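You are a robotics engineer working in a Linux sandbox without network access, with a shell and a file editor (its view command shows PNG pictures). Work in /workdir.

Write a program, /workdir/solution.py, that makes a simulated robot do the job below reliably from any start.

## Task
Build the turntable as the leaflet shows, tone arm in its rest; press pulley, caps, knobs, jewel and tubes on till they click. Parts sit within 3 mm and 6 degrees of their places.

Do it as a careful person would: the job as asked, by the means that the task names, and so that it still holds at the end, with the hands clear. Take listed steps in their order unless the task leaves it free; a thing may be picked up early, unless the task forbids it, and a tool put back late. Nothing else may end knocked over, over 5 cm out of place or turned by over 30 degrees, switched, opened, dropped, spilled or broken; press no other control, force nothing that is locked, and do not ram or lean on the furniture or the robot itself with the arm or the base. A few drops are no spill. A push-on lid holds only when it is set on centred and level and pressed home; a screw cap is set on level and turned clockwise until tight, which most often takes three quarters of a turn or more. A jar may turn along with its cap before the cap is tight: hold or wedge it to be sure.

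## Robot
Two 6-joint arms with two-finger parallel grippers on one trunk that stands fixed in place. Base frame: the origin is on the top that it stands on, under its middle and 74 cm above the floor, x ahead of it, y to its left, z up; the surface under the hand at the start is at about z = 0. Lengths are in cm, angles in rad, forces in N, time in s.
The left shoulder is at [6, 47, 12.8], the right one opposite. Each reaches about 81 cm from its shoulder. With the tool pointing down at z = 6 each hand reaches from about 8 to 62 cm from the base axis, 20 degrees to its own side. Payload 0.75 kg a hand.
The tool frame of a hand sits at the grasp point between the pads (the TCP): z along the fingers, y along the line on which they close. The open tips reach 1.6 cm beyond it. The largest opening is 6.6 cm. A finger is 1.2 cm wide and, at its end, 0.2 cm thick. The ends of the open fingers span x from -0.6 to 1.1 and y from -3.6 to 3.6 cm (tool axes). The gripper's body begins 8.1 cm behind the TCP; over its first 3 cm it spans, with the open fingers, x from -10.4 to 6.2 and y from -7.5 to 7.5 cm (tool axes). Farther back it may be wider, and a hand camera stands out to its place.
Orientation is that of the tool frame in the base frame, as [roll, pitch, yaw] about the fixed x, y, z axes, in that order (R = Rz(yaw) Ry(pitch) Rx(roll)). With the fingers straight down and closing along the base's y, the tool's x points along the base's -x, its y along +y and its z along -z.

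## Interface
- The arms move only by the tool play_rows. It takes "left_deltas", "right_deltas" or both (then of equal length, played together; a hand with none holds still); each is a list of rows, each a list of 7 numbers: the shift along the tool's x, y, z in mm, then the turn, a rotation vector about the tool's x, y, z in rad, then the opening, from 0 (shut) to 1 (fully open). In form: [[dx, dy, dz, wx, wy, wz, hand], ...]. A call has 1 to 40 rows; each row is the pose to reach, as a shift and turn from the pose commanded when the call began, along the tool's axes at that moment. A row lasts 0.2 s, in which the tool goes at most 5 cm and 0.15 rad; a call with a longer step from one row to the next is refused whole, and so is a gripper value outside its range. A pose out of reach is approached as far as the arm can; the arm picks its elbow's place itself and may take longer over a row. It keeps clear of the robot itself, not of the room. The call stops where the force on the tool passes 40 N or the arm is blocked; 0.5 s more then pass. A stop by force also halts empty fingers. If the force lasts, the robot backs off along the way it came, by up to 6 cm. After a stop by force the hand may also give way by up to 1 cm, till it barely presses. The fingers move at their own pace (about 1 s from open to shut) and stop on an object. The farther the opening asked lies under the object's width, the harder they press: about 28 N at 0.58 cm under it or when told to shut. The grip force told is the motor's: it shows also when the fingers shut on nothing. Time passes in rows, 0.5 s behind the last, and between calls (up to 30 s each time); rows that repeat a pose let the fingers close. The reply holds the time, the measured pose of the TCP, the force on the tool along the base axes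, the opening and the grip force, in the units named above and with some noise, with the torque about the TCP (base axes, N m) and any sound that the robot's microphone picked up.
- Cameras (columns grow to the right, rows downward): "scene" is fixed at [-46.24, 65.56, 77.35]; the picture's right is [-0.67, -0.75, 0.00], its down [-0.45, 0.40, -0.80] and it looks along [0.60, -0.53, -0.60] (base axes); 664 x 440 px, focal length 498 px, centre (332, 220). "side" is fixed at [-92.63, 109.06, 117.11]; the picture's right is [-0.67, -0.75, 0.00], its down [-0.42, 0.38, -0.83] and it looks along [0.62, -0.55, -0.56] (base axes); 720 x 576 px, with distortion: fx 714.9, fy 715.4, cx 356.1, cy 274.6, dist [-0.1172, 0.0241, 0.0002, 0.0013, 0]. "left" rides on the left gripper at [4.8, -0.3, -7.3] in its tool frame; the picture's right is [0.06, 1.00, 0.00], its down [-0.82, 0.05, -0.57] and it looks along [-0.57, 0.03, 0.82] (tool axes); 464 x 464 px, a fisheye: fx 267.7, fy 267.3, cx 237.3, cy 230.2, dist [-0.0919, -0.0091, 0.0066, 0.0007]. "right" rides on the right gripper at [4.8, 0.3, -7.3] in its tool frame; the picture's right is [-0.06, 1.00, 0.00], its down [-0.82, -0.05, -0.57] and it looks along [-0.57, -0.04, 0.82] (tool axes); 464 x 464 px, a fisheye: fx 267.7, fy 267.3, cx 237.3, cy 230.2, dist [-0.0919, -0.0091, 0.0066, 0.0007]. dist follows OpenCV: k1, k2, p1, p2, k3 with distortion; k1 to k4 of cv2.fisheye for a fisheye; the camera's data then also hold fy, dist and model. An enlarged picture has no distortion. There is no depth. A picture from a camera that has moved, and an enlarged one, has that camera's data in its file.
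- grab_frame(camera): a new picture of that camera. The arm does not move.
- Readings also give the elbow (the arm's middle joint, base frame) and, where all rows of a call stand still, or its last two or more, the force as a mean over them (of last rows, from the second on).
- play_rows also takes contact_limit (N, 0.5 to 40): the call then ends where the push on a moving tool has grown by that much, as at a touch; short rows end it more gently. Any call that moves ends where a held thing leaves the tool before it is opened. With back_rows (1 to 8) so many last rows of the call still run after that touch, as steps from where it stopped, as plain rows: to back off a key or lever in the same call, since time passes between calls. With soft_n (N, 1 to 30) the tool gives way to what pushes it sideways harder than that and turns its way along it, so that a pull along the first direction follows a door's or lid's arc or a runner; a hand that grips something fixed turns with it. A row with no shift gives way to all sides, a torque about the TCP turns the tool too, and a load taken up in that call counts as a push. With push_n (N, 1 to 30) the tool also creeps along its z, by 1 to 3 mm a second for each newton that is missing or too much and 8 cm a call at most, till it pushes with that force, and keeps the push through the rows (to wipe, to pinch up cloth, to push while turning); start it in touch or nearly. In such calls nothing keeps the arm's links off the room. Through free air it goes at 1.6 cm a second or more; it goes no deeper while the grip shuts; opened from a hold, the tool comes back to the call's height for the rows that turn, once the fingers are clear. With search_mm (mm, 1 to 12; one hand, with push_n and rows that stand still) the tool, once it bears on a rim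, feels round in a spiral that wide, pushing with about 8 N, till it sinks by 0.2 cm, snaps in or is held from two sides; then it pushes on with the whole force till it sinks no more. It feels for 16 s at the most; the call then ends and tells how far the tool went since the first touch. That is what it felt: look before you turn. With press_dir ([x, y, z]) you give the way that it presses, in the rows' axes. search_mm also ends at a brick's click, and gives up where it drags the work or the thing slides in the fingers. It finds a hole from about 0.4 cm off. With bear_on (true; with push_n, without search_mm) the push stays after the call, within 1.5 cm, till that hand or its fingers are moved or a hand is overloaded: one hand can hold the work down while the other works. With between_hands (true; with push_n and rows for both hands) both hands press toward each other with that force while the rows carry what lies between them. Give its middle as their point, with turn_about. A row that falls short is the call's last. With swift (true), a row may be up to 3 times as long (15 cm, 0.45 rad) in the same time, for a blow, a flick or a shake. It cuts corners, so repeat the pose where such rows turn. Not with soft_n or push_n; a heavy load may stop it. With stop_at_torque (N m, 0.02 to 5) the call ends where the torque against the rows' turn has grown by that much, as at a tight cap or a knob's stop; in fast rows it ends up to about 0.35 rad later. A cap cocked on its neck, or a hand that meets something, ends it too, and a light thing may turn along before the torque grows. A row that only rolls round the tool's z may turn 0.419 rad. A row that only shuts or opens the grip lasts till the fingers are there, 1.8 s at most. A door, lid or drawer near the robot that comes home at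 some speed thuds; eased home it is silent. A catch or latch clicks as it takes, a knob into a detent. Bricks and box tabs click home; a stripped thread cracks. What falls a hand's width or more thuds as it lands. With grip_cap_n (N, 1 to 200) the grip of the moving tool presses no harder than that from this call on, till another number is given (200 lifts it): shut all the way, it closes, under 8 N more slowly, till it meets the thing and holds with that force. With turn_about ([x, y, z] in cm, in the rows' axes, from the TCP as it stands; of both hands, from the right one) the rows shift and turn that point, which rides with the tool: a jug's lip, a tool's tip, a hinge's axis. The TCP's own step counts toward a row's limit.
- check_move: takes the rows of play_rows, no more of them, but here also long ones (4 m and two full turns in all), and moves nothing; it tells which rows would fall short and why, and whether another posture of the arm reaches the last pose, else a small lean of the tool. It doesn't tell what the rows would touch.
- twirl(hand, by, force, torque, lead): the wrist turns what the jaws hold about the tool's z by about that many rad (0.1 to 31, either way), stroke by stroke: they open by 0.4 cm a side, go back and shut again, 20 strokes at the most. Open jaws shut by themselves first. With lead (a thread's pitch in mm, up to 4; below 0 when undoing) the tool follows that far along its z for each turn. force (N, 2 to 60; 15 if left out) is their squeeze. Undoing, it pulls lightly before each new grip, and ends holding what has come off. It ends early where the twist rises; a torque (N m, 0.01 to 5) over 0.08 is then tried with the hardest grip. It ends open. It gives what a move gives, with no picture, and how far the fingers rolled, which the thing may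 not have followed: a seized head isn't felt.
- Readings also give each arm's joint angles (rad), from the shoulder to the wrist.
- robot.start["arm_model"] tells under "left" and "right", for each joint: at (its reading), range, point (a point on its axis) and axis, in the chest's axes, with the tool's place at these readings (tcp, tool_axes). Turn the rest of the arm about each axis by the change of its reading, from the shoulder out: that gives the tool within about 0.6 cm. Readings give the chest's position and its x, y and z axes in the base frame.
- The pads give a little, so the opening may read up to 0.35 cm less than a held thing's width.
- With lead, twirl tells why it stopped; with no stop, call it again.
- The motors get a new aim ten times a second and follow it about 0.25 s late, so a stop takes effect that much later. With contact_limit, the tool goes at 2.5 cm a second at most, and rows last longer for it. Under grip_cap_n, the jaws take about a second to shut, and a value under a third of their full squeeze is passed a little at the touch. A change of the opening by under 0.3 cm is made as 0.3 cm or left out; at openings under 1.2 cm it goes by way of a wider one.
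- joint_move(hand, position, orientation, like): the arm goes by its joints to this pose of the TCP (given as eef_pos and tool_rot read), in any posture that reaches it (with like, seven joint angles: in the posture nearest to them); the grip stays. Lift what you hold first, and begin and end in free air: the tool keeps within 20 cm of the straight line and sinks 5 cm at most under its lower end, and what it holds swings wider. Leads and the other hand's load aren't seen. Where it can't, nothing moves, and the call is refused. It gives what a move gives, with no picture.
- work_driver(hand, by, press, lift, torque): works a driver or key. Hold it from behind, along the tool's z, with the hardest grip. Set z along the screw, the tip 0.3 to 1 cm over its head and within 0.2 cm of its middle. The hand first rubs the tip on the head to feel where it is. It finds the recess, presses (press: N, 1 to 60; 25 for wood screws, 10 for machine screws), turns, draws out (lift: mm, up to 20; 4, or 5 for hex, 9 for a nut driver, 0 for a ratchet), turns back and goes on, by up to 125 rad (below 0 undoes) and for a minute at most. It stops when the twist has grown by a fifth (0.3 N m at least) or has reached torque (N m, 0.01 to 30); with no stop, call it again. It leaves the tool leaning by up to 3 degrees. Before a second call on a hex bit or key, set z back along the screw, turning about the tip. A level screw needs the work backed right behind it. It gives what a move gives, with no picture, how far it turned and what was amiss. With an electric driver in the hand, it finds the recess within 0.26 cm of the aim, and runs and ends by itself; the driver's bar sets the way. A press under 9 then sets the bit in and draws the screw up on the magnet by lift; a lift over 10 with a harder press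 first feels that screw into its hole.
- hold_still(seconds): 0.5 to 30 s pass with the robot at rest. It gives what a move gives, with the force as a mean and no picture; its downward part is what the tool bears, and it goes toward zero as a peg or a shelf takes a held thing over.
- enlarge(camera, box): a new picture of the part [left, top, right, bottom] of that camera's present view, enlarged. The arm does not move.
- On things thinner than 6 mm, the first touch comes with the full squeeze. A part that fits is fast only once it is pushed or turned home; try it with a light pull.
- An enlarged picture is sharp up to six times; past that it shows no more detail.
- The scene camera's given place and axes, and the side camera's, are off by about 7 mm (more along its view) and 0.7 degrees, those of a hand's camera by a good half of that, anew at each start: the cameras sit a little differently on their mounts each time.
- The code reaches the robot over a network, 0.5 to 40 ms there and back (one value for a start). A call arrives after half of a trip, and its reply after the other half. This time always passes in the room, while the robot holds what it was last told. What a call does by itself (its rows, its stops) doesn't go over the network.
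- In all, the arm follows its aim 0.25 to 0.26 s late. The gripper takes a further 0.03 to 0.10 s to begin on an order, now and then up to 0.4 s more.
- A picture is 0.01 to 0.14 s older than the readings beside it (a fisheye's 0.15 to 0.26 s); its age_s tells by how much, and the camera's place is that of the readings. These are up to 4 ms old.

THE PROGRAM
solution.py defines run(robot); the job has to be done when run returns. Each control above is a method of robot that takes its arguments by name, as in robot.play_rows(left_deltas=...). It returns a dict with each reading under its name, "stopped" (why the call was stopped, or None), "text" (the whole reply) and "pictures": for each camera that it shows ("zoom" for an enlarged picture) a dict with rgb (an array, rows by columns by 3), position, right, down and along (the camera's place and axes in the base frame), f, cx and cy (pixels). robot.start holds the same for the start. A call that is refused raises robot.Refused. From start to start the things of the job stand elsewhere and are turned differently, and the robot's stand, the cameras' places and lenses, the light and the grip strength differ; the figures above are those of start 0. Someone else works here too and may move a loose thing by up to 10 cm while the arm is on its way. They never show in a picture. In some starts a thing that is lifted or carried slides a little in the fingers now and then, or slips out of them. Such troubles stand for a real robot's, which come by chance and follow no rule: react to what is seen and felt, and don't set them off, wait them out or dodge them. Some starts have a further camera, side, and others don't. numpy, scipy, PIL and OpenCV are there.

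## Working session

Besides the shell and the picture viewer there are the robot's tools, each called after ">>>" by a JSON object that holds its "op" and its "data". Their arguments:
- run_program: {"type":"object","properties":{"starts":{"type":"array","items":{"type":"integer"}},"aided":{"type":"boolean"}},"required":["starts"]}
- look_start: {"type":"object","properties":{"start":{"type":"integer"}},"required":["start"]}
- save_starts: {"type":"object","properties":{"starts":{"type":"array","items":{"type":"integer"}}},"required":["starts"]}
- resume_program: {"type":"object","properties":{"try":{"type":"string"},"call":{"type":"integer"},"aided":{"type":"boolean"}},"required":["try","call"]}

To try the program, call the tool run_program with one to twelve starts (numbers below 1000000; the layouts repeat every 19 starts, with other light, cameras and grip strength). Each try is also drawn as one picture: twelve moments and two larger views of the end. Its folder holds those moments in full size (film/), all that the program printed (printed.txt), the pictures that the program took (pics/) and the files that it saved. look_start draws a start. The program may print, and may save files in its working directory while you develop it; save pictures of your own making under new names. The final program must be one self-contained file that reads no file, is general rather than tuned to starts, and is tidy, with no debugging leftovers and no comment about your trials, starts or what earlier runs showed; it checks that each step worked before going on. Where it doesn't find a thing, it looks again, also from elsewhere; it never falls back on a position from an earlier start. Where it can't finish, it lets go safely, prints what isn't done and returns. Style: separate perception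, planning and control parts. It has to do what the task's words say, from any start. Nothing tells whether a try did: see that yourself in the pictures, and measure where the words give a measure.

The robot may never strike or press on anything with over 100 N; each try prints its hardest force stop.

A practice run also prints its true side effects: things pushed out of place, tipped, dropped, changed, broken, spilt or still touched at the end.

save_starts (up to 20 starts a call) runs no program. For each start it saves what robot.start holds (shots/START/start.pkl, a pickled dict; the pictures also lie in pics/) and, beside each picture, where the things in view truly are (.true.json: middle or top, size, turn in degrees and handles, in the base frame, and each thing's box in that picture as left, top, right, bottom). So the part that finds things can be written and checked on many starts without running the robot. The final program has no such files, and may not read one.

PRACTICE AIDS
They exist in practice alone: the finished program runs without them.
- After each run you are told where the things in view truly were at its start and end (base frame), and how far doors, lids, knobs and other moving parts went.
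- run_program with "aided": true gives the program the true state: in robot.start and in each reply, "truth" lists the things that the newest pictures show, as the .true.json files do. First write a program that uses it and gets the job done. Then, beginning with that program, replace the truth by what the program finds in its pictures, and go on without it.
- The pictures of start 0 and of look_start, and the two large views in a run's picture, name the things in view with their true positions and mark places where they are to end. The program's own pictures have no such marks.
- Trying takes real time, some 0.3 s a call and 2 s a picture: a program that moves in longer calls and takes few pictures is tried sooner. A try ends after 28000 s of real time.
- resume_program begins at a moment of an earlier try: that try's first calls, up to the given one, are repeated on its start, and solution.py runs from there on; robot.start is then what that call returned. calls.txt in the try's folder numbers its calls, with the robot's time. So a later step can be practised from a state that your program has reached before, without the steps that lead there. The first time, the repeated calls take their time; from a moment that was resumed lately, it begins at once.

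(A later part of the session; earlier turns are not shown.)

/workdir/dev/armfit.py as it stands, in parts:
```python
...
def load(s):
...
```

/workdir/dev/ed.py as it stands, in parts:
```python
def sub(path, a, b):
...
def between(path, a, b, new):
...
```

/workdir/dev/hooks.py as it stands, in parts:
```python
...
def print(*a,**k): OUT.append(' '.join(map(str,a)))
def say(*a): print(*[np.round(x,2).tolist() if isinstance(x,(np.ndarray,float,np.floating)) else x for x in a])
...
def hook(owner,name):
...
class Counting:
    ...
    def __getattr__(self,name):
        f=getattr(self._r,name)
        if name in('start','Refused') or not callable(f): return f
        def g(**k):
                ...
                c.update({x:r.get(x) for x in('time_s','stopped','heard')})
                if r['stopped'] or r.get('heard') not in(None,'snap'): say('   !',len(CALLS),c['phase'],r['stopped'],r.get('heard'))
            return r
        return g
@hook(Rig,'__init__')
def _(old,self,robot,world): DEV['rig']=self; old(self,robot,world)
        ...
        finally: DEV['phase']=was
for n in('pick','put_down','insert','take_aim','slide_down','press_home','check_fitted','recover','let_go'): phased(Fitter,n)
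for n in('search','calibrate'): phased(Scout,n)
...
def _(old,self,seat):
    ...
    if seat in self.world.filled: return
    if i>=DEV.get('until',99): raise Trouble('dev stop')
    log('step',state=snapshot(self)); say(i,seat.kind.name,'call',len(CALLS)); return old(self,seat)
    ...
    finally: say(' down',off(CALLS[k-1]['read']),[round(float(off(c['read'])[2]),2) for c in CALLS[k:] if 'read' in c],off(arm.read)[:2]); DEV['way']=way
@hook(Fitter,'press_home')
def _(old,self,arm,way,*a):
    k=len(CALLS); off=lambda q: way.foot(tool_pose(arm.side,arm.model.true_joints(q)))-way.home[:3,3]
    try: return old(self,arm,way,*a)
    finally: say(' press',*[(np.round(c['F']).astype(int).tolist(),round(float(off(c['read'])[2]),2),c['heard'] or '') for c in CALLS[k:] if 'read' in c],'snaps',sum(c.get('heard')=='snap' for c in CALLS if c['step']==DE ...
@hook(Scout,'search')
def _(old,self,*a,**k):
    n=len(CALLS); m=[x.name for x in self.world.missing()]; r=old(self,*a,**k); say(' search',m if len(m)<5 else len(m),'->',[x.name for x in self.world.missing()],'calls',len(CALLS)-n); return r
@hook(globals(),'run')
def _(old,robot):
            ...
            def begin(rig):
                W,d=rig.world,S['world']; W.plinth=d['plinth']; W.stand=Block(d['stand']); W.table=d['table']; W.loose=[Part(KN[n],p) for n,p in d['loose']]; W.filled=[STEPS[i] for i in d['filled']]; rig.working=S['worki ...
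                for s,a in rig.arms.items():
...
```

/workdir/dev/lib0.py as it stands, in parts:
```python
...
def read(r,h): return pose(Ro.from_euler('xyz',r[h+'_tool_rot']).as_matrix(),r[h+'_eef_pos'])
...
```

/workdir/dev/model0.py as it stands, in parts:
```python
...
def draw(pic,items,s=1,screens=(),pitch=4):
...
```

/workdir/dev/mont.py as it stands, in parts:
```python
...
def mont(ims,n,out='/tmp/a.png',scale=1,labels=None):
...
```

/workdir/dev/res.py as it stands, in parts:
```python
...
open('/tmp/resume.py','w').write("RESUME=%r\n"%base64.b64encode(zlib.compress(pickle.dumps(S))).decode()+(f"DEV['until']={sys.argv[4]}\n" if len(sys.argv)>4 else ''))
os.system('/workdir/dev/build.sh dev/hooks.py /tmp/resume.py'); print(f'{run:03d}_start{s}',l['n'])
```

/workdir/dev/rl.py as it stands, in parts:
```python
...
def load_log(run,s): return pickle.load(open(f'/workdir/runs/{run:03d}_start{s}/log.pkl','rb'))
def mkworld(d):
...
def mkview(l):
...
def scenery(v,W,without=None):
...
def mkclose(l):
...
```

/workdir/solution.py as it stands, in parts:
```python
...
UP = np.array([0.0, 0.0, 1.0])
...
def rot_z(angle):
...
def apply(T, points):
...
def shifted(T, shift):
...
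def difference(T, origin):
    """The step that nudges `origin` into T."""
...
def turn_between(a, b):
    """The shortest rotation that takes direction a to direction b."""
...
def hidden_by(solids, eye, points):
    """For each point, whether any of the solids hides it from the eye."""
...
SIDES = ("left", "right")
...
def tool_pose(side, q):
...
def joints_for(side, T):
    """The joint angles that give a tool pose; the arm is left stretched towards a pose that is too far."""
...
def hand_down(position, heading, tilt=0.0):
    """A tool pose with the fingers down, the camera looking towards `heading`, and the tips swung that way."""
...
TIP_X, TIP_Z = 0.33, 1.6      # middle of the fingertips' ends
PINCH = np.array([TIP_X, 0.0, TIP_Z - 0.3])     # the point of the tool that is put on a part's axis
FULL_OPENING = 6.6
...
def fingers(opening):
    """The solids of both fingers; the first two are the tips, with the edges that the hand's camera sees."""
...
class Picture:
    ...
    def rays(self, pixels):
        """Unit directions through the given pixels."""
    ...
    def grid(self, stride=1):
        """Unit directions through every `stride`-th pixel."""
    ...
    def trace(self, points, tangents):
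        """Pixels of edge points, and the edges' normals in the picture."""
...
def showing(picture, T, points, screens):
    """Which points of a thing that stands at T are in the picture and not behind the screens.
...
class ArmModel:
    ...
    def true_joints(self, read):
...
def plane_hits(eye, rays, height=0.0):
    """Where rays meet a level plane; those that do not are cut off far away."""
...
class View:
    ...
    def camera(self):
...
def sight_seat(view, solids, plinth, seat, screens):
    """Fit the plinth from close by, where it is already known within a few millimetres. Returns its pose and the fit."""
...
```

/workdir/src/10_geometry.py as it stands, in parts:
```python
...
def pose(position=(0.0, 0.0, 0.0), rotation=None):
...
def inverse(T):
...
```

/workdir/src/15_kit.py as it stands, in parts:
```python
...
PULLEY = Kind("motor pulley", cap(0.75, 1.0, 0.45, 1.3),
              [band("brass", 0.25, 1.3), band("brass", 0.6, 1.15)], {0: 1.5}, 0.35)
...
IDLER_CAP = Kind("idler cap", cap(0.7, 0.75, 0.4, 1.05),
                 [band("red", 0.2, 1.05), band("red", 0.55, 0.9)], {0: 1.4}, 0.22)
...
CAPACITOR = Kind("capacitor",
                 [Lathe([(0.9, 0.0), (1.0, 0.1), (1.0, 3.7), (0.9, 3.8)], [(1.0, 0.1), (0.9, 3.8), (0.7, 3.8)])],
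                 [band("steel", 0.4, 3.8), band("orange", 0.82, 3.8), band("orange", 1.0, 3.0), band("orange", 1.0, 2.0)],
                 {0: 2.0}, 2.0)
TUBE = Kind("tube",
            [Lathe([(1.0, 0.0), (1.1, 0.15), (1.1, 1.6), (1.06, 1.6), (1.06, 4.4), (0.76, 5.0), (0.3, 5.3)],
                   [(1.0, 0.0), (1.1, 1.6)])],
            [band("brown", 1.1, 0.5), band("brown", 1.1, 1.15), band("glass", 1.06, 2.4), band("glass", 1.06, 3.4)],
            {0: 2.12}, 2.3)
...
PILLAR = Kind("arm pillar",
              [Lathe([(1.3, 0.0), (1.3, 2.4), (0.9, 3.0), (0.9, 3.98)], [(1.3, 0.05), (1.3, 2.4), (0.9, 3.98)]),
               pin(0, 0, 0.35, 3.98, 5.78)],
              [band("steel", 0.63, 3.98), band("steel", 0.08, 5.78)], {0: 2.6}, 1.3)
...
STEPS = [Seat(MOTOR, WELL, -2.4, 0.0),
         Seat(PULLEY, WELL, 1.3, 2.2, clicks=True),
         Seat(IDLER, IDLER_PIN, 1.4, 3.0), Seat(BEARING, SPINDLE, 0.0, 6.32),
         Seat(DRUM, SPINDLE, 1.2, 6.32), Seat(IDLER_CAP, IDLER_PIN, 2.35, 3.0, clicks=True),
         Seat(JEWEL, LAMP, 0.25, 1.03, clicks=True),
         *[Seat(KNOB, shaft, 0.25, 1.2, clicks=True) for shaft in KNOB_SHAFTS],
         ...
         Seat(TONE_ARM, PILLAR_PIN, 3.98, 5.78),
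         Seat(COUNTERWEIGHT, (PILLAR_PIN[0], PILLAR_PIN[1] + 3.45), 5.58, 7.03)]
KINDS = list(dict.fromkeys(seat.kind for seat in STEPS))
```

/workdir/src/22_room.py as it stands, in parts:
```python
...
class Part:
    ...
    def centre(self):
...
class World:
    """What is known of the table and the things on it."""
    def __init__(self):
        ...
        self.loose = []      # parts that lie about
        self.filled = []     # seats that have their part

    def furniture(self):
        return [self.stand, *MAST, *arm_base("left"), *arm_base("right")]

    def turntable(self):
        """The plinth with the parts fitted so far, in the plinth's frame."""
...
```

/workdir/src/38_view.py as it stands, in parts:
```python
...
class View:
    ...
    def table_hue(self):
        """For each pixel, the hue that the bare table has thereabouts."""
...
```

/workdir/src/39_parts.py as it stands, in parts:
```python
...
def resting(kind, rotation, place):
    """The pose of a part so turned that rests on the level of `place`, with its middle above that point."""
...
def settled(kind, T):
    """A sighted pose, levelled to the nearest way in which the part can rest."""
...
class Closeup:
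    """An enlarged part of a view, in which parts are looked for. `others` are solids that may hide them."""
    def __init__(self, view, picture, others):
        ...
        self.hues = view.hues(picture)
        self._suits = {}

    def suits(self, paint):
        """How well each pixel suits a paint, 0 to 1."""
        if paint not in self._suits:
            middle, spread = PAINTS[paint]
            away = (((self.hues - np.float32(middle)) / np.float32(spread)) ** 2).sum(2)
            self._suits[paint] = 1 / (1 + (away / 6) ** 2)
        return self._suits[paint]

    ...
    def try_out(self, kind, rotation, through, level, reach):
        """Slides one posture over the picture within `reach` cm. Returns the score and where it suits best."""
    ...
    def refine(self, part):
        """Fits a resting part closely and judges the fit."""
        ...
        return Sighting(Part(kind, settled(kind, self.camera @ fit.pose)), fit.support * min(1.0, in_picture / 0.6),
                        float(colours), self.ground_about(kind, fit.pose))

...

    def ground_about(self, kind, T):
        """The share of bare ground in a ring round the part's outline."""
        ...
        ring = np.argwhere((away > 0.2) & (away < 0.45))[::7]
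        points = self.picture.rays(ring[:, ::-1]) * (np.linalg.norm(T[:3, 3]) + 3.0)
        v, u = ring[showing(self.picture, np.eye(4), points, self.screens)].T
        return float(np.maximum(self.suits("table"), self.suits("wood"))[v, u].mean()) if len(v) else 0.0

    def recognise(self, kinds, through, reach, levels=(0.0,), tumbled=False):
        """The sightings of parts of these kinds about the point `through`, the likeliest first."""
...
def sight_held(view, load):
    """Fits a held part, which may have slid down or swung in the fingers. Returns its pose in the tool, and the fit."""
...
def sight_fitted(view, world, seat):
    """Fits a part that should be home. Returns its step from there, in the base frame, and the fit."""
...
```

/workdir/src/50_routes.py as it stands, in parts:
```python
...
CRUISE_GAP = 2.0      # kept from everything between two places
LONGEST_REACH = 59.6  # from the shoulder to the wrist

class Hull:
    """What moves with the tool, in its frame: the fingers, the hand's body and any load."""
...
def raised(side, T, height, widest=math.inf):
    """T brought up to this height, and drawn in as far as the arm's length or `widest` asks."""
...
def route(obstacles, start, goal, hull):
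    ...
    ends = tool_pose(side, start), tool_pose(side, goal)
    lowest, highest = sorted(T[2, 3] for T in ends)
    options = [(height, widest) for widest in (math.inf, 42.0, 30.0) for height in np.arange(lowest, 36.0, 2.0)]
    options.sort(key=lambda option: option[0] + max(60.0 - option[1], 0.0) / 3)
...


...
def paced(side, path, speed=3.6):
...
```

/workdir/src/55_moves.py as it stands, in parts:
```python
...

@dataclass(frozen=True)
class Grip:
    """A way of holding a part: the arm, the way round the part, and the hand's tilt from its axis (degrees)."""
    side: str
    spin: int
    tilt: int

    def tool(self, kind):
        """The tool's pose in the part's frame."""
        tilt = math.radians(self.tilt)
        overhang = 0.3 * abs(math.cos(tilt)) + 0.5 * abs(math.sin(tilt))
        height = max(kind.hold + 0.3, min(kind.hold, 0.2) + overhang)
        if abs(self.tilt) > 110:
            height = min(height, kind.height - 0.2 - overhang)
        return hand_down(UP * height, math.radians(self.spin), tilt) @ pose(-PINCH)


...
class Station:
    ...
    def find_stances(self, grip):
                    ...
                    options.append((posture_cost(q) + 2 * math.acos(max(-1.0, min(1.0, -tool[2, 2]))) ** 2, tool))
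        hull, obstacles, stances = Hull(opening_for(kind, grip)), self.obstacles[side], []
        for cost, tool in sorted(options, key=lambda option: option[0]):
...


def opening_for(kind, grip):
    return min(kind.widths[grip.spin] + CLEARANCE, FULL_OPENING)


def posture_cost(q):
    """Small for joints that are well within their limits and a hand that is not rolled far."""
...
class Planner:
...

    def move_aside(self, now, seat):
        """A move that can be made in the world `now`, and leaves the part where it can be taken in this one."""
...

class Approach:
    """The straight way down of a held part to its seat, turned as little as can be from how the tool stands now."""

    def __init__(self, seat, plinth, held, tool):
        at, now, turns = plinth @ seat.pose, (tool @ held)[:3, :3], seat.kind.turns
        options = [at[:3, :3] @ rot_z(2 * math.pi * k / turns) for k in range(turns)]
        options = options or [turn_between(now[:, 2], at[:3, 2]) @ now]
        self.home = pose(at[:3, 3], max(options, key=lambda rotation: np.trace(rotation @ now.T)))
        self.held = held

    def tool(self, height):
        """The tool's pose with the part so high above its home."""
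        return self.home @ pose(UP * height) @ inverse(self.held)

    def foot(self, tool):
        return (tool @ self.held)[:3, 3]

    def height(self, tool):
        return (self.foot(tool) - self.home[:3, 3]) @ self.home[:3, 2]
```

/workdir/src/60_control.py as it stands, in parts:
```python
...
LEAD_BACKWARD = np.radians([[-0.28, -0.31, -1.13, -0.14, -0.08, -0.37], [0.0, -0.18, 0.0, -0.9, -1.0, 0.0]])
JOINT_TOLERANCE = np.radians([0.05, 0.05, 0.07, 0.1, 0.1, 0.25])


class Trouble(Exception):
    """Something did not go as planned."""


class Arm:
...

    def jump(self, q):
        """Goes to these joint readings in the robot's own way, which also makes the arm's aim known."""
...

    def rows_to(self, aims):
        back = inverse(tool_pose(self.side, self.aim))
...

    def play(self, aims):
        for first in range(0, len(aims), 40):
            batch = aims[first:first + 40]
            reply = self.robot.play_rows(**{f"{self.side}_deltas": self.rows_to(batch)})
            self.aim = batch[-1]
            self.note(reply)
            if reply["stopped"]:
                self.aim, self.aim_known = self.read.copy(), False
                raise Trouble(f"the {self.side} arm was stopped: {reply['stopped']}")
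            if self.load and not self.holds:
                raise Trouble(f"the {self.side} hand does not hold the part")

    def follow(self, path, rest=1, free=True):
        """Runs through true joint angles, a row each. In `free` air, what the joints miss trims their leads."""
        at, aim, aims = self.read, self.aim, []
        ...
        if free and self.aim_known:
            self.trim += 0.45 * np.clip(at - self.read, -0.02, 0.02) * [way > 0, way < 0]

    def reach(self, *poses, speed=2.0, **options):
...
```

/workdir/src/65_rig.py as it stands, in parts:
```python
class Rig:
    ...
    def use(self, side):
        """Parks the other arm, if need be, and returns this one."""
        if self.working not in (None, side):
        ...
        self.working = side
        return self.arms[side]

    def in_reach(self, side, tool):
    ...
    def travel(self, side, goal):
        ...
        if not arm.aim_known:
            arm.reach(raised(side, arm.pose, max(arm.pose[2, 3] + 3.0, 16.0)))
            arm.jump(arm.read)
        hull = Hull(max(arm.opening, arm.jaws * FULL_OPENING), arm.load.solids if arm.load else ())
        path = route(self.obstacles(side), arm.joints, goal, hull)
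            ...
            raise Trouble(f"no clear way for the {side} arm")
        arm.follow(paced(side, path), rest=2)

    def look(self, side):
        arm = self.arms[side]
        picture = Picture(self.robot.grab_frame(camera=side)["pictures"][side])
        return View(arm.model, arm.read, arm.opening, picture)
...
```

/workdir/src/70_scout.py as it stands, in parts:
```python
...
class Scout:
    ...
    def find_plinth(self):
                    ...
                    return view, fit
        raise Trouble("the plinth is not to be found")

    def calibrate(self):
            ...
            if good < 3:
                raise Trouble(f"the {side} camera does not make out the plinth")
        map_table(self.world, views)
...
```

```bash
cd /workdir && cat runs/013_start6/printed.txt | cut -c1-200 | head -30; cat dev/viz.py | head -40; cat > /tmp/t.py <<'E'
exec(open('/workdir/dev/rl.py').read())
L=load_log(13,6)
print([(i,l['what'],l.get('phase')) for i,l in enumerate(L) if l['what']!='zoom' and l.get('phase') not in('search','calibrate')])
print([ (n,p[:3,3].round(1).tolist()) for n,p in L[-1]['world']['loose']])
E
python3 /tmp/t.py
```

```text
 search 20 -> ['tube'] calls 96
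0 motor call 126
 move right 90 0 relay [22.3, -19.54, 1.53] cost 2.12 cpu 1
 hover 0.68 [22.35, -19.59, 1.54]
 held 0.43 [0.05, -0.01, -0.06] [-0.0, -2.0, 0.0]
 move left 0 0 seat [43.89, 4.4, 2.29] cost 1.14 cpu 2
 hover 0.61 [43.92, 4.32, 2.27]
 held 0.56 [0.06, 0.01, -0.09] [0.0, 1.0, -0.0]
 down [-0.05, 0.02, 2.77] [1.81, 0.75, 0.19] [0.03, -0.04]
 press ([-1, 2, 6], 0.15, '') ([1, -2, 0], 0.15, '') snaps 0
 after 0.55 [0.0, -0.0, 0.14] [0.0, 0.0, 0.0]
1 motor pulley call 166
 move right 0 0 relay [24.79, -34.21, 0.66] cost 2.23 cpu 3
 hover 0.75 [24.77, -34.22, 0.64]
 held 0.53 [-0.05, -0.02, -0.03] [-0.0, -0.0, -0.0]
 move left 0 0 seat [26.02, 1.98, 5.25] cost 1.12 cpu 1
 hover 0.0 [26.11, 1.94, 5.26]
 search ['motor pulley', 'tube'] -> ['motor pulley', 'tube'] calls 71
Stopped: the motor pulley is not to be found.
Not fitted: motor pulley, idler wheel, thrust bearing, drive drum, idler cap, lamp jewel, knob, knob, knob, capacitor, tube, tube, tube, platter, spindle cap, arm rest, arm pillar, tone arm, counterwe










import sys; sys.path.insert(0,'/workdir/dev')
from mont import mont
import glob,pickle
def load_src(*names):
    fs=sorted(glob.glob('/workdir/src/*.py'))
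    if names: fs=[f for f in fs if f.split('/')[-1][:2] in names]
    g={'__name__':'__main__'}
    for f in fs: exec(compile(open(f).read(),f,'exec'),g)
    return g
[(63, 'step', None), (64, 'move', None), (65, 'look', 'pick'), (66, 'look', 'put_down'), (67, 'move', None), (68, 'look', 'pick'), (69, 'look', 'take_aim'), (70, 'look', 'check_fitted'), (71, 'step', None), (72, 'move', None), (73, 'look', 'pick'), (74, 'look', 'put_down'), (75, 'move', None), (76, 'look', 'pick'), (103, 'end', None)]
[('spindle cap', [27.1, -25.6, -0.0]), ('knob', [47.7, -10.4, -0.0]), ('knob', [34.7, -27.4, -0.0]), ('thrust bearing', [12.8, 17.7, -0.0]), ('counterweight', [22.3, -29.2, 0.0]), ('knob', [22.4, -38.0, -0.0]), ('tube', [29.4, -46.0, 1.1]), ('arm pillar', [35.2, -59.1, 0.0]), ('lamp jewel', [23.0, -49.5, -0.0]), ('idler cap', [44.3, -53.2, 0.0]), ('tube', [31.7, -43.3, 1.1]), ('idler wheel', [45.0, 20.9, 0.0]), ('drive drum', [20.3, 45.6, -0.0]), ('platter', [52.0, 36.7, 0.0]), ('capacitor', [46.5, -31.3, 0.0]), ('arm rest', [23.2, -55.4, -0.1]), ('tone arm', [9.0, -10.5, 0.0])]
```

```bash
cd /workdir && cat dev/mont.py; grep -n "def draw" -A14 dev/*.py | head -40; cat > /tmp/t.py <<'E'
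exec(open('/workdir/dev/rl.py').read())
L=load_log(13,6)
l=L[76]; v=mkview(l); W=mkworld(l['world'])
p=[p for p in W.loose if p.kind is PULLEY][0]
c=Closeup(v,v.picture,scenery(v,W,p)); s=c.refine(c.try_out(p.kind,p.pose[:3,:3],p.centre,p.level,1.5)[1]); print(s.edges,s.colours,s.ground, v.table_hue.mean((0,1)))
ims=[v.picture.rgb.astype(np.uint8)]
for i in (5,20,35):
    while L[i]['what']!='look': i+=1
    ims.append(mkview(L[i]).picture.rgb.astype(np.uint8))
cv2.imwrite('/tmp/a.png',np.vstack([np.hstack(ims[:2]),np.hstack(ims[2:])])[...,::-1])
E
python3 /tmp/t.py
```

```text
import cv2,numpy as np,glob,sys
def mont(ims,n,out='/tmp/a.png',scale=1,labels=None):
    ims=[cv2.imread(i) if isinstance(i,str) else i for i in ims]
    if scale!=1: ims=[cv2.resize(i,None,fx=scale,fy=scale,interpolation=cv2.INTER_AREA if scale<1 else cv2.INTER_CUBIC) for i in ims]
    ims=[cv2.cvtColor(i,cv2.COLOR_GRAY2BGR) if i.ndim==2 else i.copy() for i in ims]
    if labels:
        for i,l in zip(ims,labels): cv2.putText(i,str(l),(3,14),0,0.45,(0,255,255),1,cv2.LINE_AA)
    H=max(i.shape[0] for i in ims);W=max(i.shape[1] for i in ims)
    ims=[cv2.copyMakeBorder(i,0,H-i.shape[0],0,W-i.shape[1],0) for i in ims]
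    while len(ims)%n: ims.append(np.zeros((H,W,3),np.uint8))
    cv2.imwrite(out,np.vstack([np.hstack(ims[i:i+n]) for i in range(0,len(ims),n)]))
if __name__=='__main__':
    fs=sys.argv[3:]
    mont(fs,int(sys.argv[1]),scale=float(sys.argv[2]),labels=[f.split('/')[-1][:-4] for f in fs])
dev/model0.py:22:def draw(pic,items,s=1,screens=(),pitch=4):
dev/model0.py-23-    im=cv2.resize(pic.rgb[...,::-1].astype(np.uint8),None,fx=s,fy=s,interpolation=cv2.INTER_CUBIC)
dev/model0.py-24-    for k,(solids,T) in enumerate(items):
dev/model0.py-25-        P,_=edges_in(pic,solids,T,screens,pitch=pitch,most=3000)
dev/model0.py-26-        for u in pic.project(apply(T,P)):
dev/model0.py-27-            x,y=np.round((u+.5)*s-.5).astype(int); im[y,x]=[(255,255,0),(255,0,255),(0,255,255)][k%3]
dev/model0.py-28-    return im
0.576461054394589 0.8819290399551392 0.0 [-0.065 -0.345  4.859]
```

View /tmp/a.png

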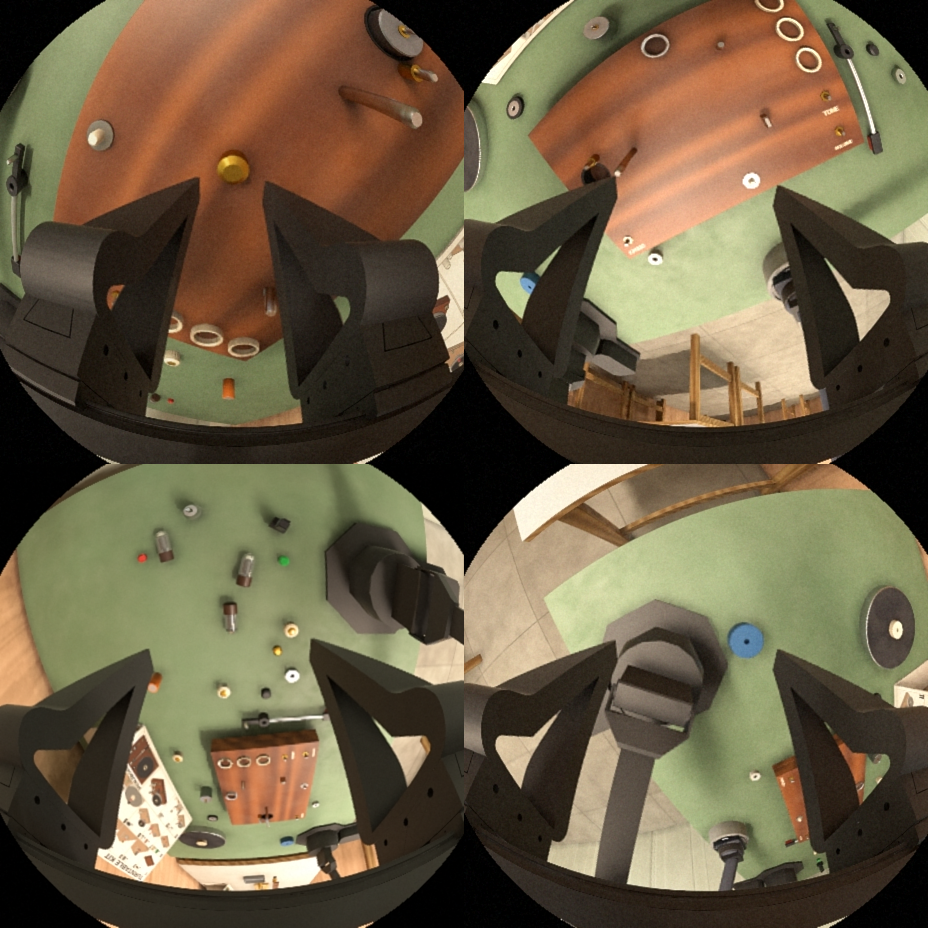

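```bash
cd /workdir && cat > /tmp/t.py <<'E'
exec(open('/workdir/dev/rl.py').read())
L=load_log(13,6); ims=[]
for i,l in enumerate(L):
    if l['what']=='zoom' and np.linalg.norm(l['point'][:2]-[43,-51])<4.5 and len(ims)<6:
        c,W=mkclose(l); r=l['radius']-2.5
        S=c.recognise([TUBE,CAPACITOR,PILLAR,IDLER_CAP],l['point'],min(r+1,5))
        print(i,l['point'].round(1),round(r,1),[(s.part.kind.name,s.part.centre.round(1).tolist(),round(s.edges,2),round(s.colours,2),round(s.ground,2),round(s.score,2)) for s in S[:2]])
        ims.append(draw(c.picture,[(S[0].part.kind.solids,inverse(c.camera)@S[0].part.pose)]))
mont(ims,3,scale=.7)
E
python3 /tmp/t.py
```

```text
26 [ 40.3 -54.1   1. ] 2.9 [('idler cap', [44.3, -53.3, 0.5], 0.67, 0.94, 0.85, 0.78), ('tube', [40.3, -54.4, 1.1], 0.5, 0.85, 0.92, 0.66)]
27 [ 40.3 -54.1   1. ] 2.9 [('idler cap', [44.3, -53.3, 0.5], 0.68, 0.96, 0.89, 0.79), ('tube', [40.3, -54.4, 1.1], 0.51, 0.86, 0.95, 0.67)]
42 [ 40.3 -53.9   1. ] 2.7 [('idler cap', [44.2, -53.3, 0.5], 0.7, 0.83, 0.91, 0.78), ('tube', [40.3, -54.4, 1.1], 0.51, 0.81, 0.87, 0.65)]
54 [ 40.1 -54.4   1. ] 2.7 [('idler cap', [44.2, -53.3, 0.5], 0.55, 0.83, 0.9, 0.69), ('tube', [40.1, -54.6, 1.1], 0.46, 0.79, 0.94, 0.62)]
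93 [ 40.4 -54.1   1. ] 2.9 [('idler cap', [44.3, -53.2, 0.5], np.float64(0.55), 0.95, 0.87, np.float64(0.71)), ('tube', [40.4, -54.4, 1.1], 0.5, 0.81, 0.91, 0.65)]
```

View /tmp/a.png

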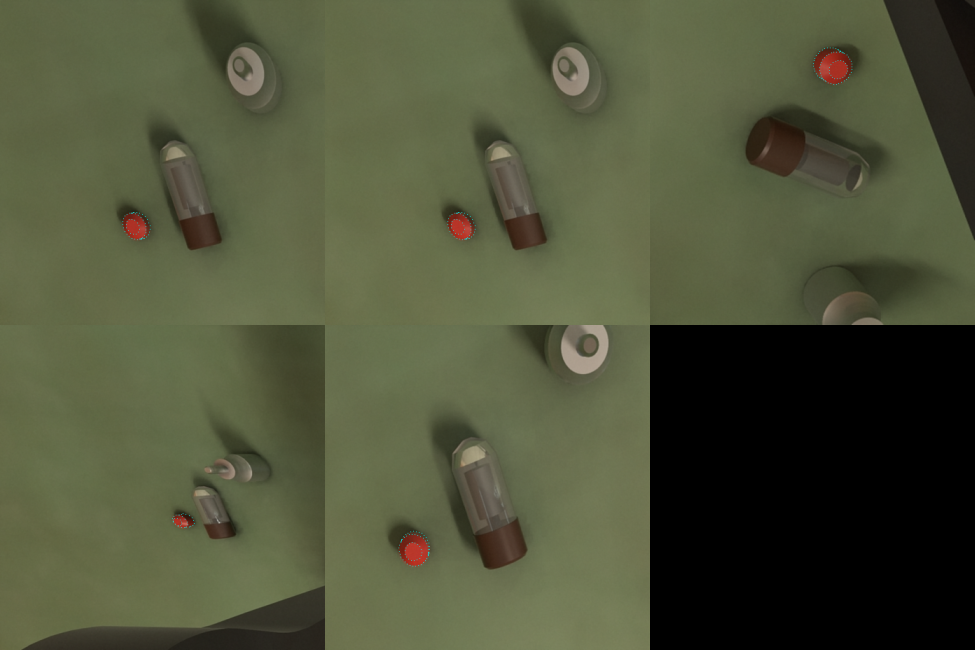

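```bash
cd /workdir && cat > /tmp/e.py <<'E'
import sys; sys.path.insert(0,'/workdir/dev')
from ed import *
# ---- control
sub('src/60_control.py','''0.1, 0.1, 0.25])
''','''0.1, 0.1, 0.25])
TRIM_LIMIT = np.radians([0.4, 0.7, 0.7, 1.2, 0.8, 1.0])
''')
sub('src/60_control.py','''    """Something did not go as planned."""
''','''    """Something did not go as planned, and is worth another attempt."""


class Defeat(Exception):
    """The job cannot go on."""


def bridged(side, start, end):
    """Joint angles from `start` (left out) to `end` in steps that a row can make."""
    step = difference(tool_pose(side, end), tool_pose(side, start))
    if np.linalg.norm(step[:3]) < 4.7 and np.linalg.norm(step[3:]) < 0.14:
        return [end]
    return bridged(side, start, (start + end) / 2) + bridged(side, (start + end) / 2, end)
''')
between('src/60_control.py','    def jump(self, q):','    def rows_to','''    def send(self, control, **arguments):
        try:
            reply = control(**arguments)
        except self.robot.Refused as refusal:
            raise Trouble(f"the {self.side} arm refused a move ({refusal})") from refusal
        self.note(reply)
        return reply

    def jump(self, q):
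        """Goes to these joint readings in the robot's own way, which also makes the arm's aim known."""
        T = tool_pose(self.side, q)
        flip = -1.0 if self.side == "left" else 1.0
        like = [flip * q[0], q[1], 0.0, q[2], flip * q[3], q[4], flip * q[5]]
        self.send(self.robot.joint_move, hand=self.side, position=T[:3, 3].tolist(), like=np.array(like).tolist(),
                  orientation=Rotation.from_matrix(T[:3, :3]).as_euler("xyz").tolist())
        self.aim, self.aim_known = q.copy(), True

''')
between('src/60_control.py','    def play(self, aims):','    def follow','''    def play(self, aims):
        aims = [q for a, b in zip([self.aim, *aims], aims) for q in bridged(self.side, a, b)]
        for first in range(0, len(aims), 40):
            batch = aims[first:first + 40]
            reply = self.send(self.robot.play_rows, **{f"{self.side}_deltas": self.rows_to(batch)})
            self.aim = batch[-1]
            if reply["stopped"]:
                self.aim, self.aim_known = self.read.copy(), False
            if self.load and not self.holds:
                raise Trouble(f"the {self.side} hand does not hold the part")
            if reply["stopped"]:
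                raise Trouble(f"the {self.side} arm was stopped")

''')
sub('src/60_control.py','''            self.trim += 0.45 * np.clip(at - self.read, -0.02, 0.02) * [way > 0, way < 0]
''','''            miss = np.clip(at - self.read, -TRIM_LIMIT, TRIM_LIMIT)
            self.trim = np.clip(self.trim + 0.45 * miss * [way > 0, way < 0], -TRIM_LIMIT, TRIM_LIMIT)
''')
sub('src/65_rig.py','''            arm.reach(raised(side, arm.pose, max(arm.pose[2, 3] + 3.0, 16.0)))
            arm.jump(arm.read)
''','''            arm.reach(raised(side, arm.pose, max(arm.pose[2, 3] + 3.0, 16.0)))
            arm.jump(arm.read)
''')
sub('src/65_rig.py','''        arm.follow(paced(side, path), rest=2)
''','''        arm.follow(paced(side, path), rest=2)
        if np.linalg.norm(difference(arm.pose, tool_pose(side, goal))[:3]) > 0.8:
            arm.jump(arm.aim)
            arm.follow([goal], rest=2)
''')
# ---- planning
sub('src/55_moves.py','''    def tool(self, kind):
        """The tool's pose in the part's frame."""
''','''    def opening(self, kind):
        return min(kind.widths[self.spin] + CLEARANCE, FULL_OPENING)

    def tool(self, kind):
        """The tool's pose in the part's frame."""
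''')
sub('src/55_moves.py','''@dataclass
class Stance:''','''@dataclass(frozen=True)
class Poke(Grip):
    """The shut fingertips poised over a part's top, with their lower corner near its axis."""
    POISE = 0.7

    def opening(self, kind):
        return 0.0

    def tool(self, kind):
        tip = np.array([TIP_X + 0.37 * np.sign(self.tilt), 0.0, TIP_Z])
        return hand_down(UP * (kind.height + self.POISE), 0.0, math.radians(self.tilt)) @ pose(-tip)


@dataclass
class Stance:''')
sub('src/55_moves.py','Hull(opening_for(kind, grip))','Hull(grip.opening(kind))')
between('src/55_moves.py','def opening_for','def posture_cost','')
sub('src/55_moves.py','''    def move_aside(self''','''    def best_poke(self):
        """The best way to press the part down from above, and the tool's pose poised for it; or None."""
        pokes = [Poke(side, 0, tilt) for tilt in SLIGHT_TILTS + (40,) for side in SIDES]
        while pokes := [poke for poke in pokes if self.start.stance(poke)]:
            poke = min(pokes, key=lambda poke: self.start.stance(poke).cost + 0.5 * self.failures[poke])
            if self.start.confirm(poke, self.in_reach):
                return poke, self.start.stance(poke).tool
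        return None

    def move_aside(self''')
between('src/55_moves.py','class Approach:',None,'''class Approach:
    """The straight way down of a held part to the pose `at`, turned as little as can be from how it is held now."""

    def __init__(self, at, load, tool):
        now, turns = (tool @ load.pose)[:3, :3], load.kind.turns
        options = [at[:3, :3] @ rot_z(2 * math.pi * k / turns) for k in range(turns)]
        options = options or [turn_between(now[:, 2], at[:3, 2]) @ now]
        self.home = pose(at[:3, 3], max(options, key=lambda rotation: np.trace(rotation @ now.T)))
        self.held = load.pose

    def tool(self, height):
        """The tool's pose with the part so high above its home."""
        return shifted(self.home, UP * height) @ inverse(self.held)

    def foot(self, tool):
        return (tool @ self.held)[:3, 3]

    def height(self, tool):
        return self.foot(tool)[2] - self.home[2, 3]


''')
sub('src/50_routes.py','''    lowest, highest = sorted(T[2, 3] for T in ends)
''','''    lowest = min(T[2, 3] for T in ends)
    if np.linalg.norm((ends[0] - ends[1])[:2, 3]) > 3.0:
        lowest = max(lowest, *(T[2, 3] - apply(T, hull.points)[:, 2].min() + LOWEST_CRUISE for T in ends))
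''')
sub('src/50_routes.py','''LONGEST_REACH =''','''LOWEST_CRUISE = 7.0   # above the table, which clears any part that is not where it was seen
LONGEST_REACH =''')
# ---- perception
sub('src/39_parts.py','''        self._suits = {}
''','''        self._suits = {}
        far = apply(self.camera, 90.0 * picture.grid(4))
        taken = hidden_by([solid for solid in others if solid.slim], self.camera[:3, 3], far.reshape(-1, 3))
        self.free = 1 - cv2.resize(taken.reshape(far.shape[:2]).astype(np.float32), tuple(picture.size))
''')
sub('src/39_parts.py','''            self._suits[paint] = 1 / (1 + (away / 6) ** 2)
''','''            self._suits[paint] = self.free / (1 + (away / 6) ** 2)
''')
sub('src/39_parts.py','''        """How well each pixel suits a paint, 0 to 1."""''','''        """How well each pixel that shows no other part suits a paint, 0 to 1."""''')
sub('src/39_parts.py','self.ground_about(kind, fit.pose))','self.ground_about(kind, fit.pose, part.level))')
sub('src/39_parts.py','def ground_about(self, kind, T):','def ground_about(self, kind, T, level):')
sub('src/39_parts.py','''        points = self.picture.rays(ring[:, ::-1]) * (np.linalg.norm(T[:3, 3]) + 3.0)
        v, u = ring[showing(self.picture, np.eye(4), points, self.screens)].T
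''','''        points = plane_hits(self.camera[:3, 3], self.picture.rays(ring[:, ::-1]) @ self.camera[:3, :3].T, level + 0.1)
        v, u = ring[showing(self.picture, inverse(self.camera), points, self.screens)].T
''')
sub('src/70_scout.py','raise Trouble("the plinth is not to be found")','raise Defeat("the plinth is not to be found")')
sub('src/70_scout.py','raise Trouble(f"the {side} camera','raise Defeat(f"the {side} camera')
sub('src/15_kit.py','5.58, 7.03)]','5.45, 7.03)]')
E
python3 /tmp/e.py && cat > src/80_fitter.py <<'E'
# =============================================================================
# Control: taking the parts and fitting them
# =============================================================================

RECOGNISED = 0.42        # the score from which a part is believed to be where it was expected
HOME = 0.25              # a part that is nearer than this to its home is down
PUSHES = (6.0, 12.0, 17.0, 22.0, 26.0, 30.0, 33.0, 36.0, 40.0)     # N; a push fit is tried with each in turn
AIM_OFFSETS = [(0, 0, 0)] * 3 + [(0.12, 0, 0), (-0.12, 0, 0), (0, 0.12, 0), (0, -0.12, 0)]


class Fitter:
    """Brings the parts to their seats one at a time, and checks each step."""

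    def __init__(self, rig, scout):
        self.rig, self.scout, self.world = rig, scout, rig.world
        self.move = None            # the move under way
        self.last_place = None      # where a part that has gone missing was last known to be

    def fit(self, seat):
        failures = collections.Counter()
        for _ in range(14):
            try:
                self.empty_hand()
                if seat not in self.world.filled:
                    self.carry_out(self.choose(seat, failures))
                elif not self.poke(seat, failures):
                    raise Trouble("no click")
                if seat in self.world.filled and (seat in self.world.clicked or not seat.clicks):
                    return
            except Trouble as trouble:
                print(f"{seat.kind.name}: {trouble}; trying again")
                failures[self.move and self.move.grip] += 1
        raise Defeat(f"the {seat.kind.name} could not be fitted")

    def choose(self, seat, failures):
        """The next move towards filling a seat. Missing parts are looked for first."""
        if self.last_place is not None:
            self.scout.search(KINDS, self.last_place)
            self.last_place = None
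        if not any(part.kind is seat.kind for part in self.world.loose):
            self.scout.search([seat.kind])
        move = next_move(self.world, seat, self.rig.in_reach, failures)
        if move is None:
            missing = seat.kind in self.world.missing()
            raise Defeat(f"the {seat.kind.name} " + ("is not to be found" if missing else "cannot be reached"))
        return move

    def carry_out(self, move):
        self.move = move
        if self.pick(move):
            self.insert(move) if move.seat else self.put_down(move, move.place)
        self.move = None

    def empty_hand(self):
        """Leaves the hand empty and in free air, if a move has been broken off."""
        if self.move is None:
            return
        arm = self.rig.arms[self.move.grip.side]
        if arm.holds:
            self.put_down(self.move, self.move.pick)
        else:
            if arm.load:
                self.last_place = (arm.pose @ arm.load.pose)[:3, 3]
            arm.set_jaws(self.move.grip.opening(self.move.part.kind))
            arm.reach(raised(arm.side, arm.pose, arm.pose[2, 3] + 4.0), free=False)
        self.move = None

    def pick(self, move):
        """Looks at the part from just above, and takes it if it lies as was planned for."""
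        part, side, kind = move.part, move.grip.side, move.part.kind
        arm = self.rig.use(side)
        arm.jaws = move.grip.opening(kind) / FULL_OPENING
        rise = apply(part.pose, kind.points)[:, 2].max() - apply(move.pick, PINCH)[2] + 2.2
        self.rig.travel(side, joints_for(side, raised(side, move.pick, move.pick[2, 3] + rise)))
        view = self.rig.look(side)
        closeup = Closeup(view, view.picture, self.scout.in_view(view, part))
        sighting = closeup.refine(closeup.try_out(kind, part.pose[:3, :3], part.centre, part.level, 1.5)[1])
        self.world.loose.remove(part)
        self.last_place = part.centre
        if sighting.score < RECOGNISED:
            return False
        held = inverse(move.pick) @ part.pose
        goal = sighting.part.pose @ inverse(held)
        gap = self.rig.obstacles(side).gap(joints_for(side, goal), Hull(arm.opening))
        if np.linalg.norm(sighting.part.centre - part.centre) > 1.0 or gap < 0.1:
            self.world.loose.append(sighting.part)
            return False
        move.pick = goal
        arm.reach(raised(side, goal, goal[2, 3] + rise - 1.0), shifted(goal, UP), goal, speed=1.5)
        arm.settle(goal, 0.12, 0.1)
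        if arm.pose[2, 3] > goal[2, 3] + 0.4:
            raise Trouble("the fingers came down on something")
        actual = inverse(arm.pose) @ sighting.part.pose
        arm.grasp(Part(kind, shifted(actual, (held - actual)[:3, 3] * [0, 1, 0])), kind.widths[move.grip.spin])
        self.last_place = None
        return True

    def look_at_load(self, arm):
        """Learns how the part sits in the fingers. Returns the view."""
        view = self.rig.look(arm.side)
        held, fit = sight_held(view, arm.load)
        if fit.support > 0.25:
            arm.load.pose = held
        return view

    def put_down(self, move, tool):
        """Sets the held part down where it would rest with the tool at this pose."""
        arm, kind = self.rig.arms[move.grip.side], move.part.kind
        level = Part(kind, tool @ inverse(move.grip.tool(kind))).level
        self.rig.travel(arm.side, joints_for(arm.side, shifted(tool, 1.5 * UP)))
        self.look_at_load(arm)
        part = Part(kind, settled(kind, tool @ arm.load.pose))
        part.pose = resting(kind, part.pose[:3, :3], np.array([*part.centre[:2], level]))
        way = Approach(part.pose, arm.load, arm.pose)
        arm.reach(way.tool(0.5), speed=0.8)
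        for depth in (0.0, 0.15):
            if way.height(arm.pose) > 0.03:
                arm.reach(way.tool(-depth), speed=0.4, free=False)
        self.world.loose.append(Part(kind, way.home))
        self.let_go(arm)

    def let_go(self, arm):
        """Opens the fingers and draws them up clear of the part."""
        top = apply(arm.pose @ arm.load.pose, arm.load.kind.points)[:, 2].max()
        arm.set_jaws(min(arm.load_width + 0.8, FULL_OPENING))
        arm.reach(raised(arm.side, arm.pose, arm.pose[2, 3] + top - apply(arm.pose, PINCH)[2] + 2.5), free=False)

    def insert(self, move):
        arm, seat = self.rig.arms[move.grip.side], move.seat
        depth = seat.mouth - seat.height
        hover = raised(arm.side, move.place, move.place[2, 3] + depth + 1.2)
        self.rig.travel(arm.side, joints_for(arm.side, hover))
        arm.clicked = False
        for offset in AIM_OFFSETS:
            plinth = self.sight_plinth_at(self.look_at_load(arm), seat)
            way = Approach(shifted(plinth @ seat.pose, offset), arm.load, arm.pose)
            arm.reach(way.tool(depth + 0.4), speed=0.8)
            arm.settle(way.tool(depth + 0.4), 0.06, 0.2)
            if self.slide_down(arm, way, depth, HOME + 0.2 * seat.clicks):
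                break
            arm.relax()
            arm.reach(raised(arm.side, arm.pose, hover[2, 3]), hover, speed=1.0, free=False)
        else:
            raise Trouble("it does not go onto its seat")
        pushes = PUSHES[1:-2] if seat.kind is TUBE else PUSHES[:3] if seat.clicks else (4.0,)
        self.press_home(arm, way.tool(0.0), way.held[:3, 3], pushes)
        self.last_place = way.home[:3, 3]
        self.let_go(arm)
        self.check_fitted(arm, seat)
        self.world.filled.append(seat)
        if arm.clicked:
            self.world.clicked.append(seat)
        self.last_place = None

    def sight_plinth_at(self, view, seat):
        """The plinth's pose as it shows about a seat."""
        arm = self.rig.arms[view.side]
        screens = [view.hand, (arm.load.solids if arm.load else [], inverse(arm.model.camera))]
        plinth, fit = sight_seat(view, self.world.turntable(), self.world.plinth, seat, screens)
        if fit.support < 0.3:
            raise Trouble("the plinth is not where it was")
        return plinth

    def slide_down(self, arm, way, depth, near):
        """Lowers the part step by step, and jiggles it where it sticks. Returns whether it came `near` its home."""
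        stuck = 0
        while (height := way.height(arm.pose)) > near and stuck < 4:
            if stuck:
                arm.press(way.tool(height - 0.1), way.foot(arm.pose), 2.0 + 2.0 * stuck, wiggle=1.5)
            else:
                step = min(height, height - depth + 0.5 if height > depth - 0.3 else 1.2)
                arm.reach(way.tool(height - step), speed=0.25 if height > depth - 0.3 else 0.8, free=False)
            gained = height - way.height(arm.pose)
            stuck = 0 if gained > (0.25 if stuck else step - 0.25) else stuck + 1
        return height <= near

    def press_home(self, arm, tool, point, pushes):
        """Pushes down at a point of the tool's frame, harder and harder till there is a click, the tool sinks
        past where it should end, or the arm will not push harder."""
        try:
            for push in pushes:
                sunk = tool[2, 3] - arm.pose[2, 3]
                if arm.clicked or sunk > 0.6:
                    break
                arm.press(shifted(tool, -sunk * UP), apply(arm.pose, point), push)
        except Trouble:
            if arm.aim_known:
                raise
        else:
            arm.relax()

    def poke(self, seat, failures):
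        """Presses a fitted part home with the shut fingertips. Returns whether it clicked."""
        part = Part(seat.kind, self.world.plinth @ seat.pose)
        choice = Planner(self.world, part, self.rig.in_reach, failures).best_poke()
        if choice is None:
            raise Defeat(f"the {seat.kind.name} cannot be pressed on")
        poke, poised = choice
        failures[poke] += 1
        arm = self.rig.use(poke.side)
        arm.jaws, arm.clicked = 0.0, False
        self.rig.travel(arm.side, joints_for(arm.side, raised(arm.side, poised, poised[2, 3] + 1.0)))
        poised = self.sight_plinth_at(self.rig.look(arm.side), seat) @ inverse(self.world.plinth) @ poised
        arm.reach(poised, speed=0.6)
        arm.settle(poised, 0.06, 0.15)
        touching = shifted(poised, -poke.POISE * UP)
        arm.reach(touching, speed=0.3, free=False)
        self.press_home(arm, touching, np.array([TIP_X, 0.0, TIP_Z]), PUSHES)
        arm.reach(raised(arm.side, arm.pose, poised[2, 3] + 2.0), speed=1.0, free=False)
        if arm.clicked:
            self.world.clicked.append(seat)
        return arm.clicked

    def check_fitted(self, arm, seat):
        step, fit = sight_fitted(self.rig.look(arm.side), self.world, seat)

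    def stand_down(self):
        """Sets down whatever is still held, and parks the working arm."""
        for _ in range(3):
            try:
                self.empty_hand()
                return self.rig.use(None)
            except Trouble as trouble:
                print(f"While clearing the hands: {trouble}")


E
cat > src/90_run.py <<'E'
def run(robot):
    world = World()
    rig = Rig(robot, world)
    scout = Scout(rig)
    fitter = Fitter(rig, scout)
    try:
        rig.begin()
        scout.search(KINDS, views=scout.calibrate())
        for seat in STEPS:
            fitter.fit(seat)
    except (Trouble, Defeat) as trouble:
        print(f"Stopped: {trouble}.")
    fitter.stand_down()
    undone = [seat.kind.name for seat in STEPS if not world.is_done(seat)]
    print("Not fitted: " + ", ".join(undone) if undone else "The turntable is built.")
E
cat > /tmp/e.py <<'E'
import sys; sys.path.insert(0,'/workdir/dev')
from ed import *
sub('src/22_room.py','''        self.filled = []     # seats that have their part
''','''        self.filled = []     # seats that have their part
        self.clicked = []    # seats whose part has been heard to click

    def is_done(self, seat):
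        return seat in self.filled and (seat in self.clicked or not seat.clicks)
''')
sub('src/80_fitter.py','if seat in self.world.filled and (seat in self.world.clicked or not seat.clicks):','if self.world.is_done(seat):')
sub('src/65_rig.py','''        """Parks the other arm, if need be, and returns this one."""''','''        """Parks any other arm that has been working, and returns this one."""''')
sub('src/65_rig.py','return self.arms[side]\n','return self.arms.get(side)\n')
sub('dev/hooks.py',"for n in('pick','put_down','insert','take_aim','slide_down','press_home','check_fitted','recover','let_go')","for n in('pick','put_down','insert','poke','slide_down','press_home','check_fitted','empty_hand','let_go')")
between('dev/hooks.py',"@hook(Fitter,'press_home')","@hook(Scout,'search')",'''@hook(Fitter,'press_home')
def _(old,self,arm,tool,point,pushes):
    k=len(CALLS); off=lambda q: apply(tool_pose(arm.side,arm.model.true_joints(q)),point)-apply(tool,point)
    try: return old(self,arm,tool,point,pushes)
    finally: say(' press',*[' '.join([','.join(str(int(x)) for x in c['F']),'('+','.join(str(int(round(100*x))) for x in off(c['read']))+')',c['heard'] or '']) for c in CALLS[k-1:] if 'read' in c],'CLICK' if arm.clicked else '')
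@hook(Planner,'best_poke')
def _(old,self):
    r=old(self); say(' poke',r and r[0]); return r
''')
sub('dev/hooks.py',"if r['stopped'] or r.get('heard') not in(None,'snap'): say('   !',len(CALLS),c['phase'],r['stopped'],r.get('heard'))",
"""if r['stopped'] or r.get('heard') not in(None,'snap'): say('   !',len(CALLS),c['phase'],(r['stopped'] or '')[:90],r.get('heard'))
                c['head']=r['text'].partition('time_s')[0][:300]""")
sub('dev/hooks.py',"W.filled=[STEPS[i] for i in d['filled']]; rig","W.filled=[STEPS[i] for i in d['filled']]; W.clicked=list(W.filled); rig")
sub('dev/hooks.py',"raise Trouble('dev stop')","raise Defeat('dev stop')")
sub('dev/hooks.py',"if name in('start','Refused') or not callable(f): return f","if name in('start','Refused') or not callable(f): return f")
sub('dev/hooks.py',"@hook(Rig,'__init__')","""@hook(Arm,'jump')
def _(old,self,q):
    if self.aim is not None: say('   jump',self.side,len(CALLS),np.degrees(self.aim-self.read))
    old(self,q)
@hook(Rig,'__init__')""")
E
python3 /tmp/e.py && dev/build.sh dev/hooks.py && python3 -m pyflakes solution.py 2>/dev/null | head; python3 - <<'E'
exec(open('/workdir/dev/rl.py').read())
import time
L=load_log(13,6)
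l=L[76]; v=mkview(l); W=mkworld(l['world'])
p=[p for p in W.loose if p.kind is PULLEY][0]
t=time.time();c=Closeup(v,v.picture,scenery(v,W,p)); s=c.refine(c.try_out(p.kind,p.pose[:3,:3],p.centre,p.level,1.5)[1]); print(s.edges,s.colours,s.ground,time.time()-t)
l=L[27]; c,W=mkclose(l); S=c.recognise([TUBE,CAPACITOR,PILLAR,IDLER_CAP],l['point'],4); print([(s.part.kind.name,round(s.score,2)) for s in S])
W.filled=STEPS[:2]; P=Planner(W,Part(PULLEY,W.plinth@STEPS[1].pose),lambda s,T:True,collections.Counter()); t=time.time(); print(P.best_poke(),time.time()-t)
E
```

```text
0.576461054394589 0.8819290399551392 0.9220735430717468 0.2835652828216553
[('tube', 0.67), ('tube', 0.42), ('tube', 0.28), ('arm pillar', 0.24), ('capacitor', 0.23), ('idler cap', 0.21)]
(Poke(side='left', spin=0, tilt=0), array([[-0.501,  0.865,  0.   , 28.447],
       [ 0.865,  0.501, -0.   , 14.176],
       [-0.   ,  0.   , -1.   ,  9.477],
       [ 0.   ,  0.   ,  0.   ,  1.   ]])) 1.7962210178375244
```

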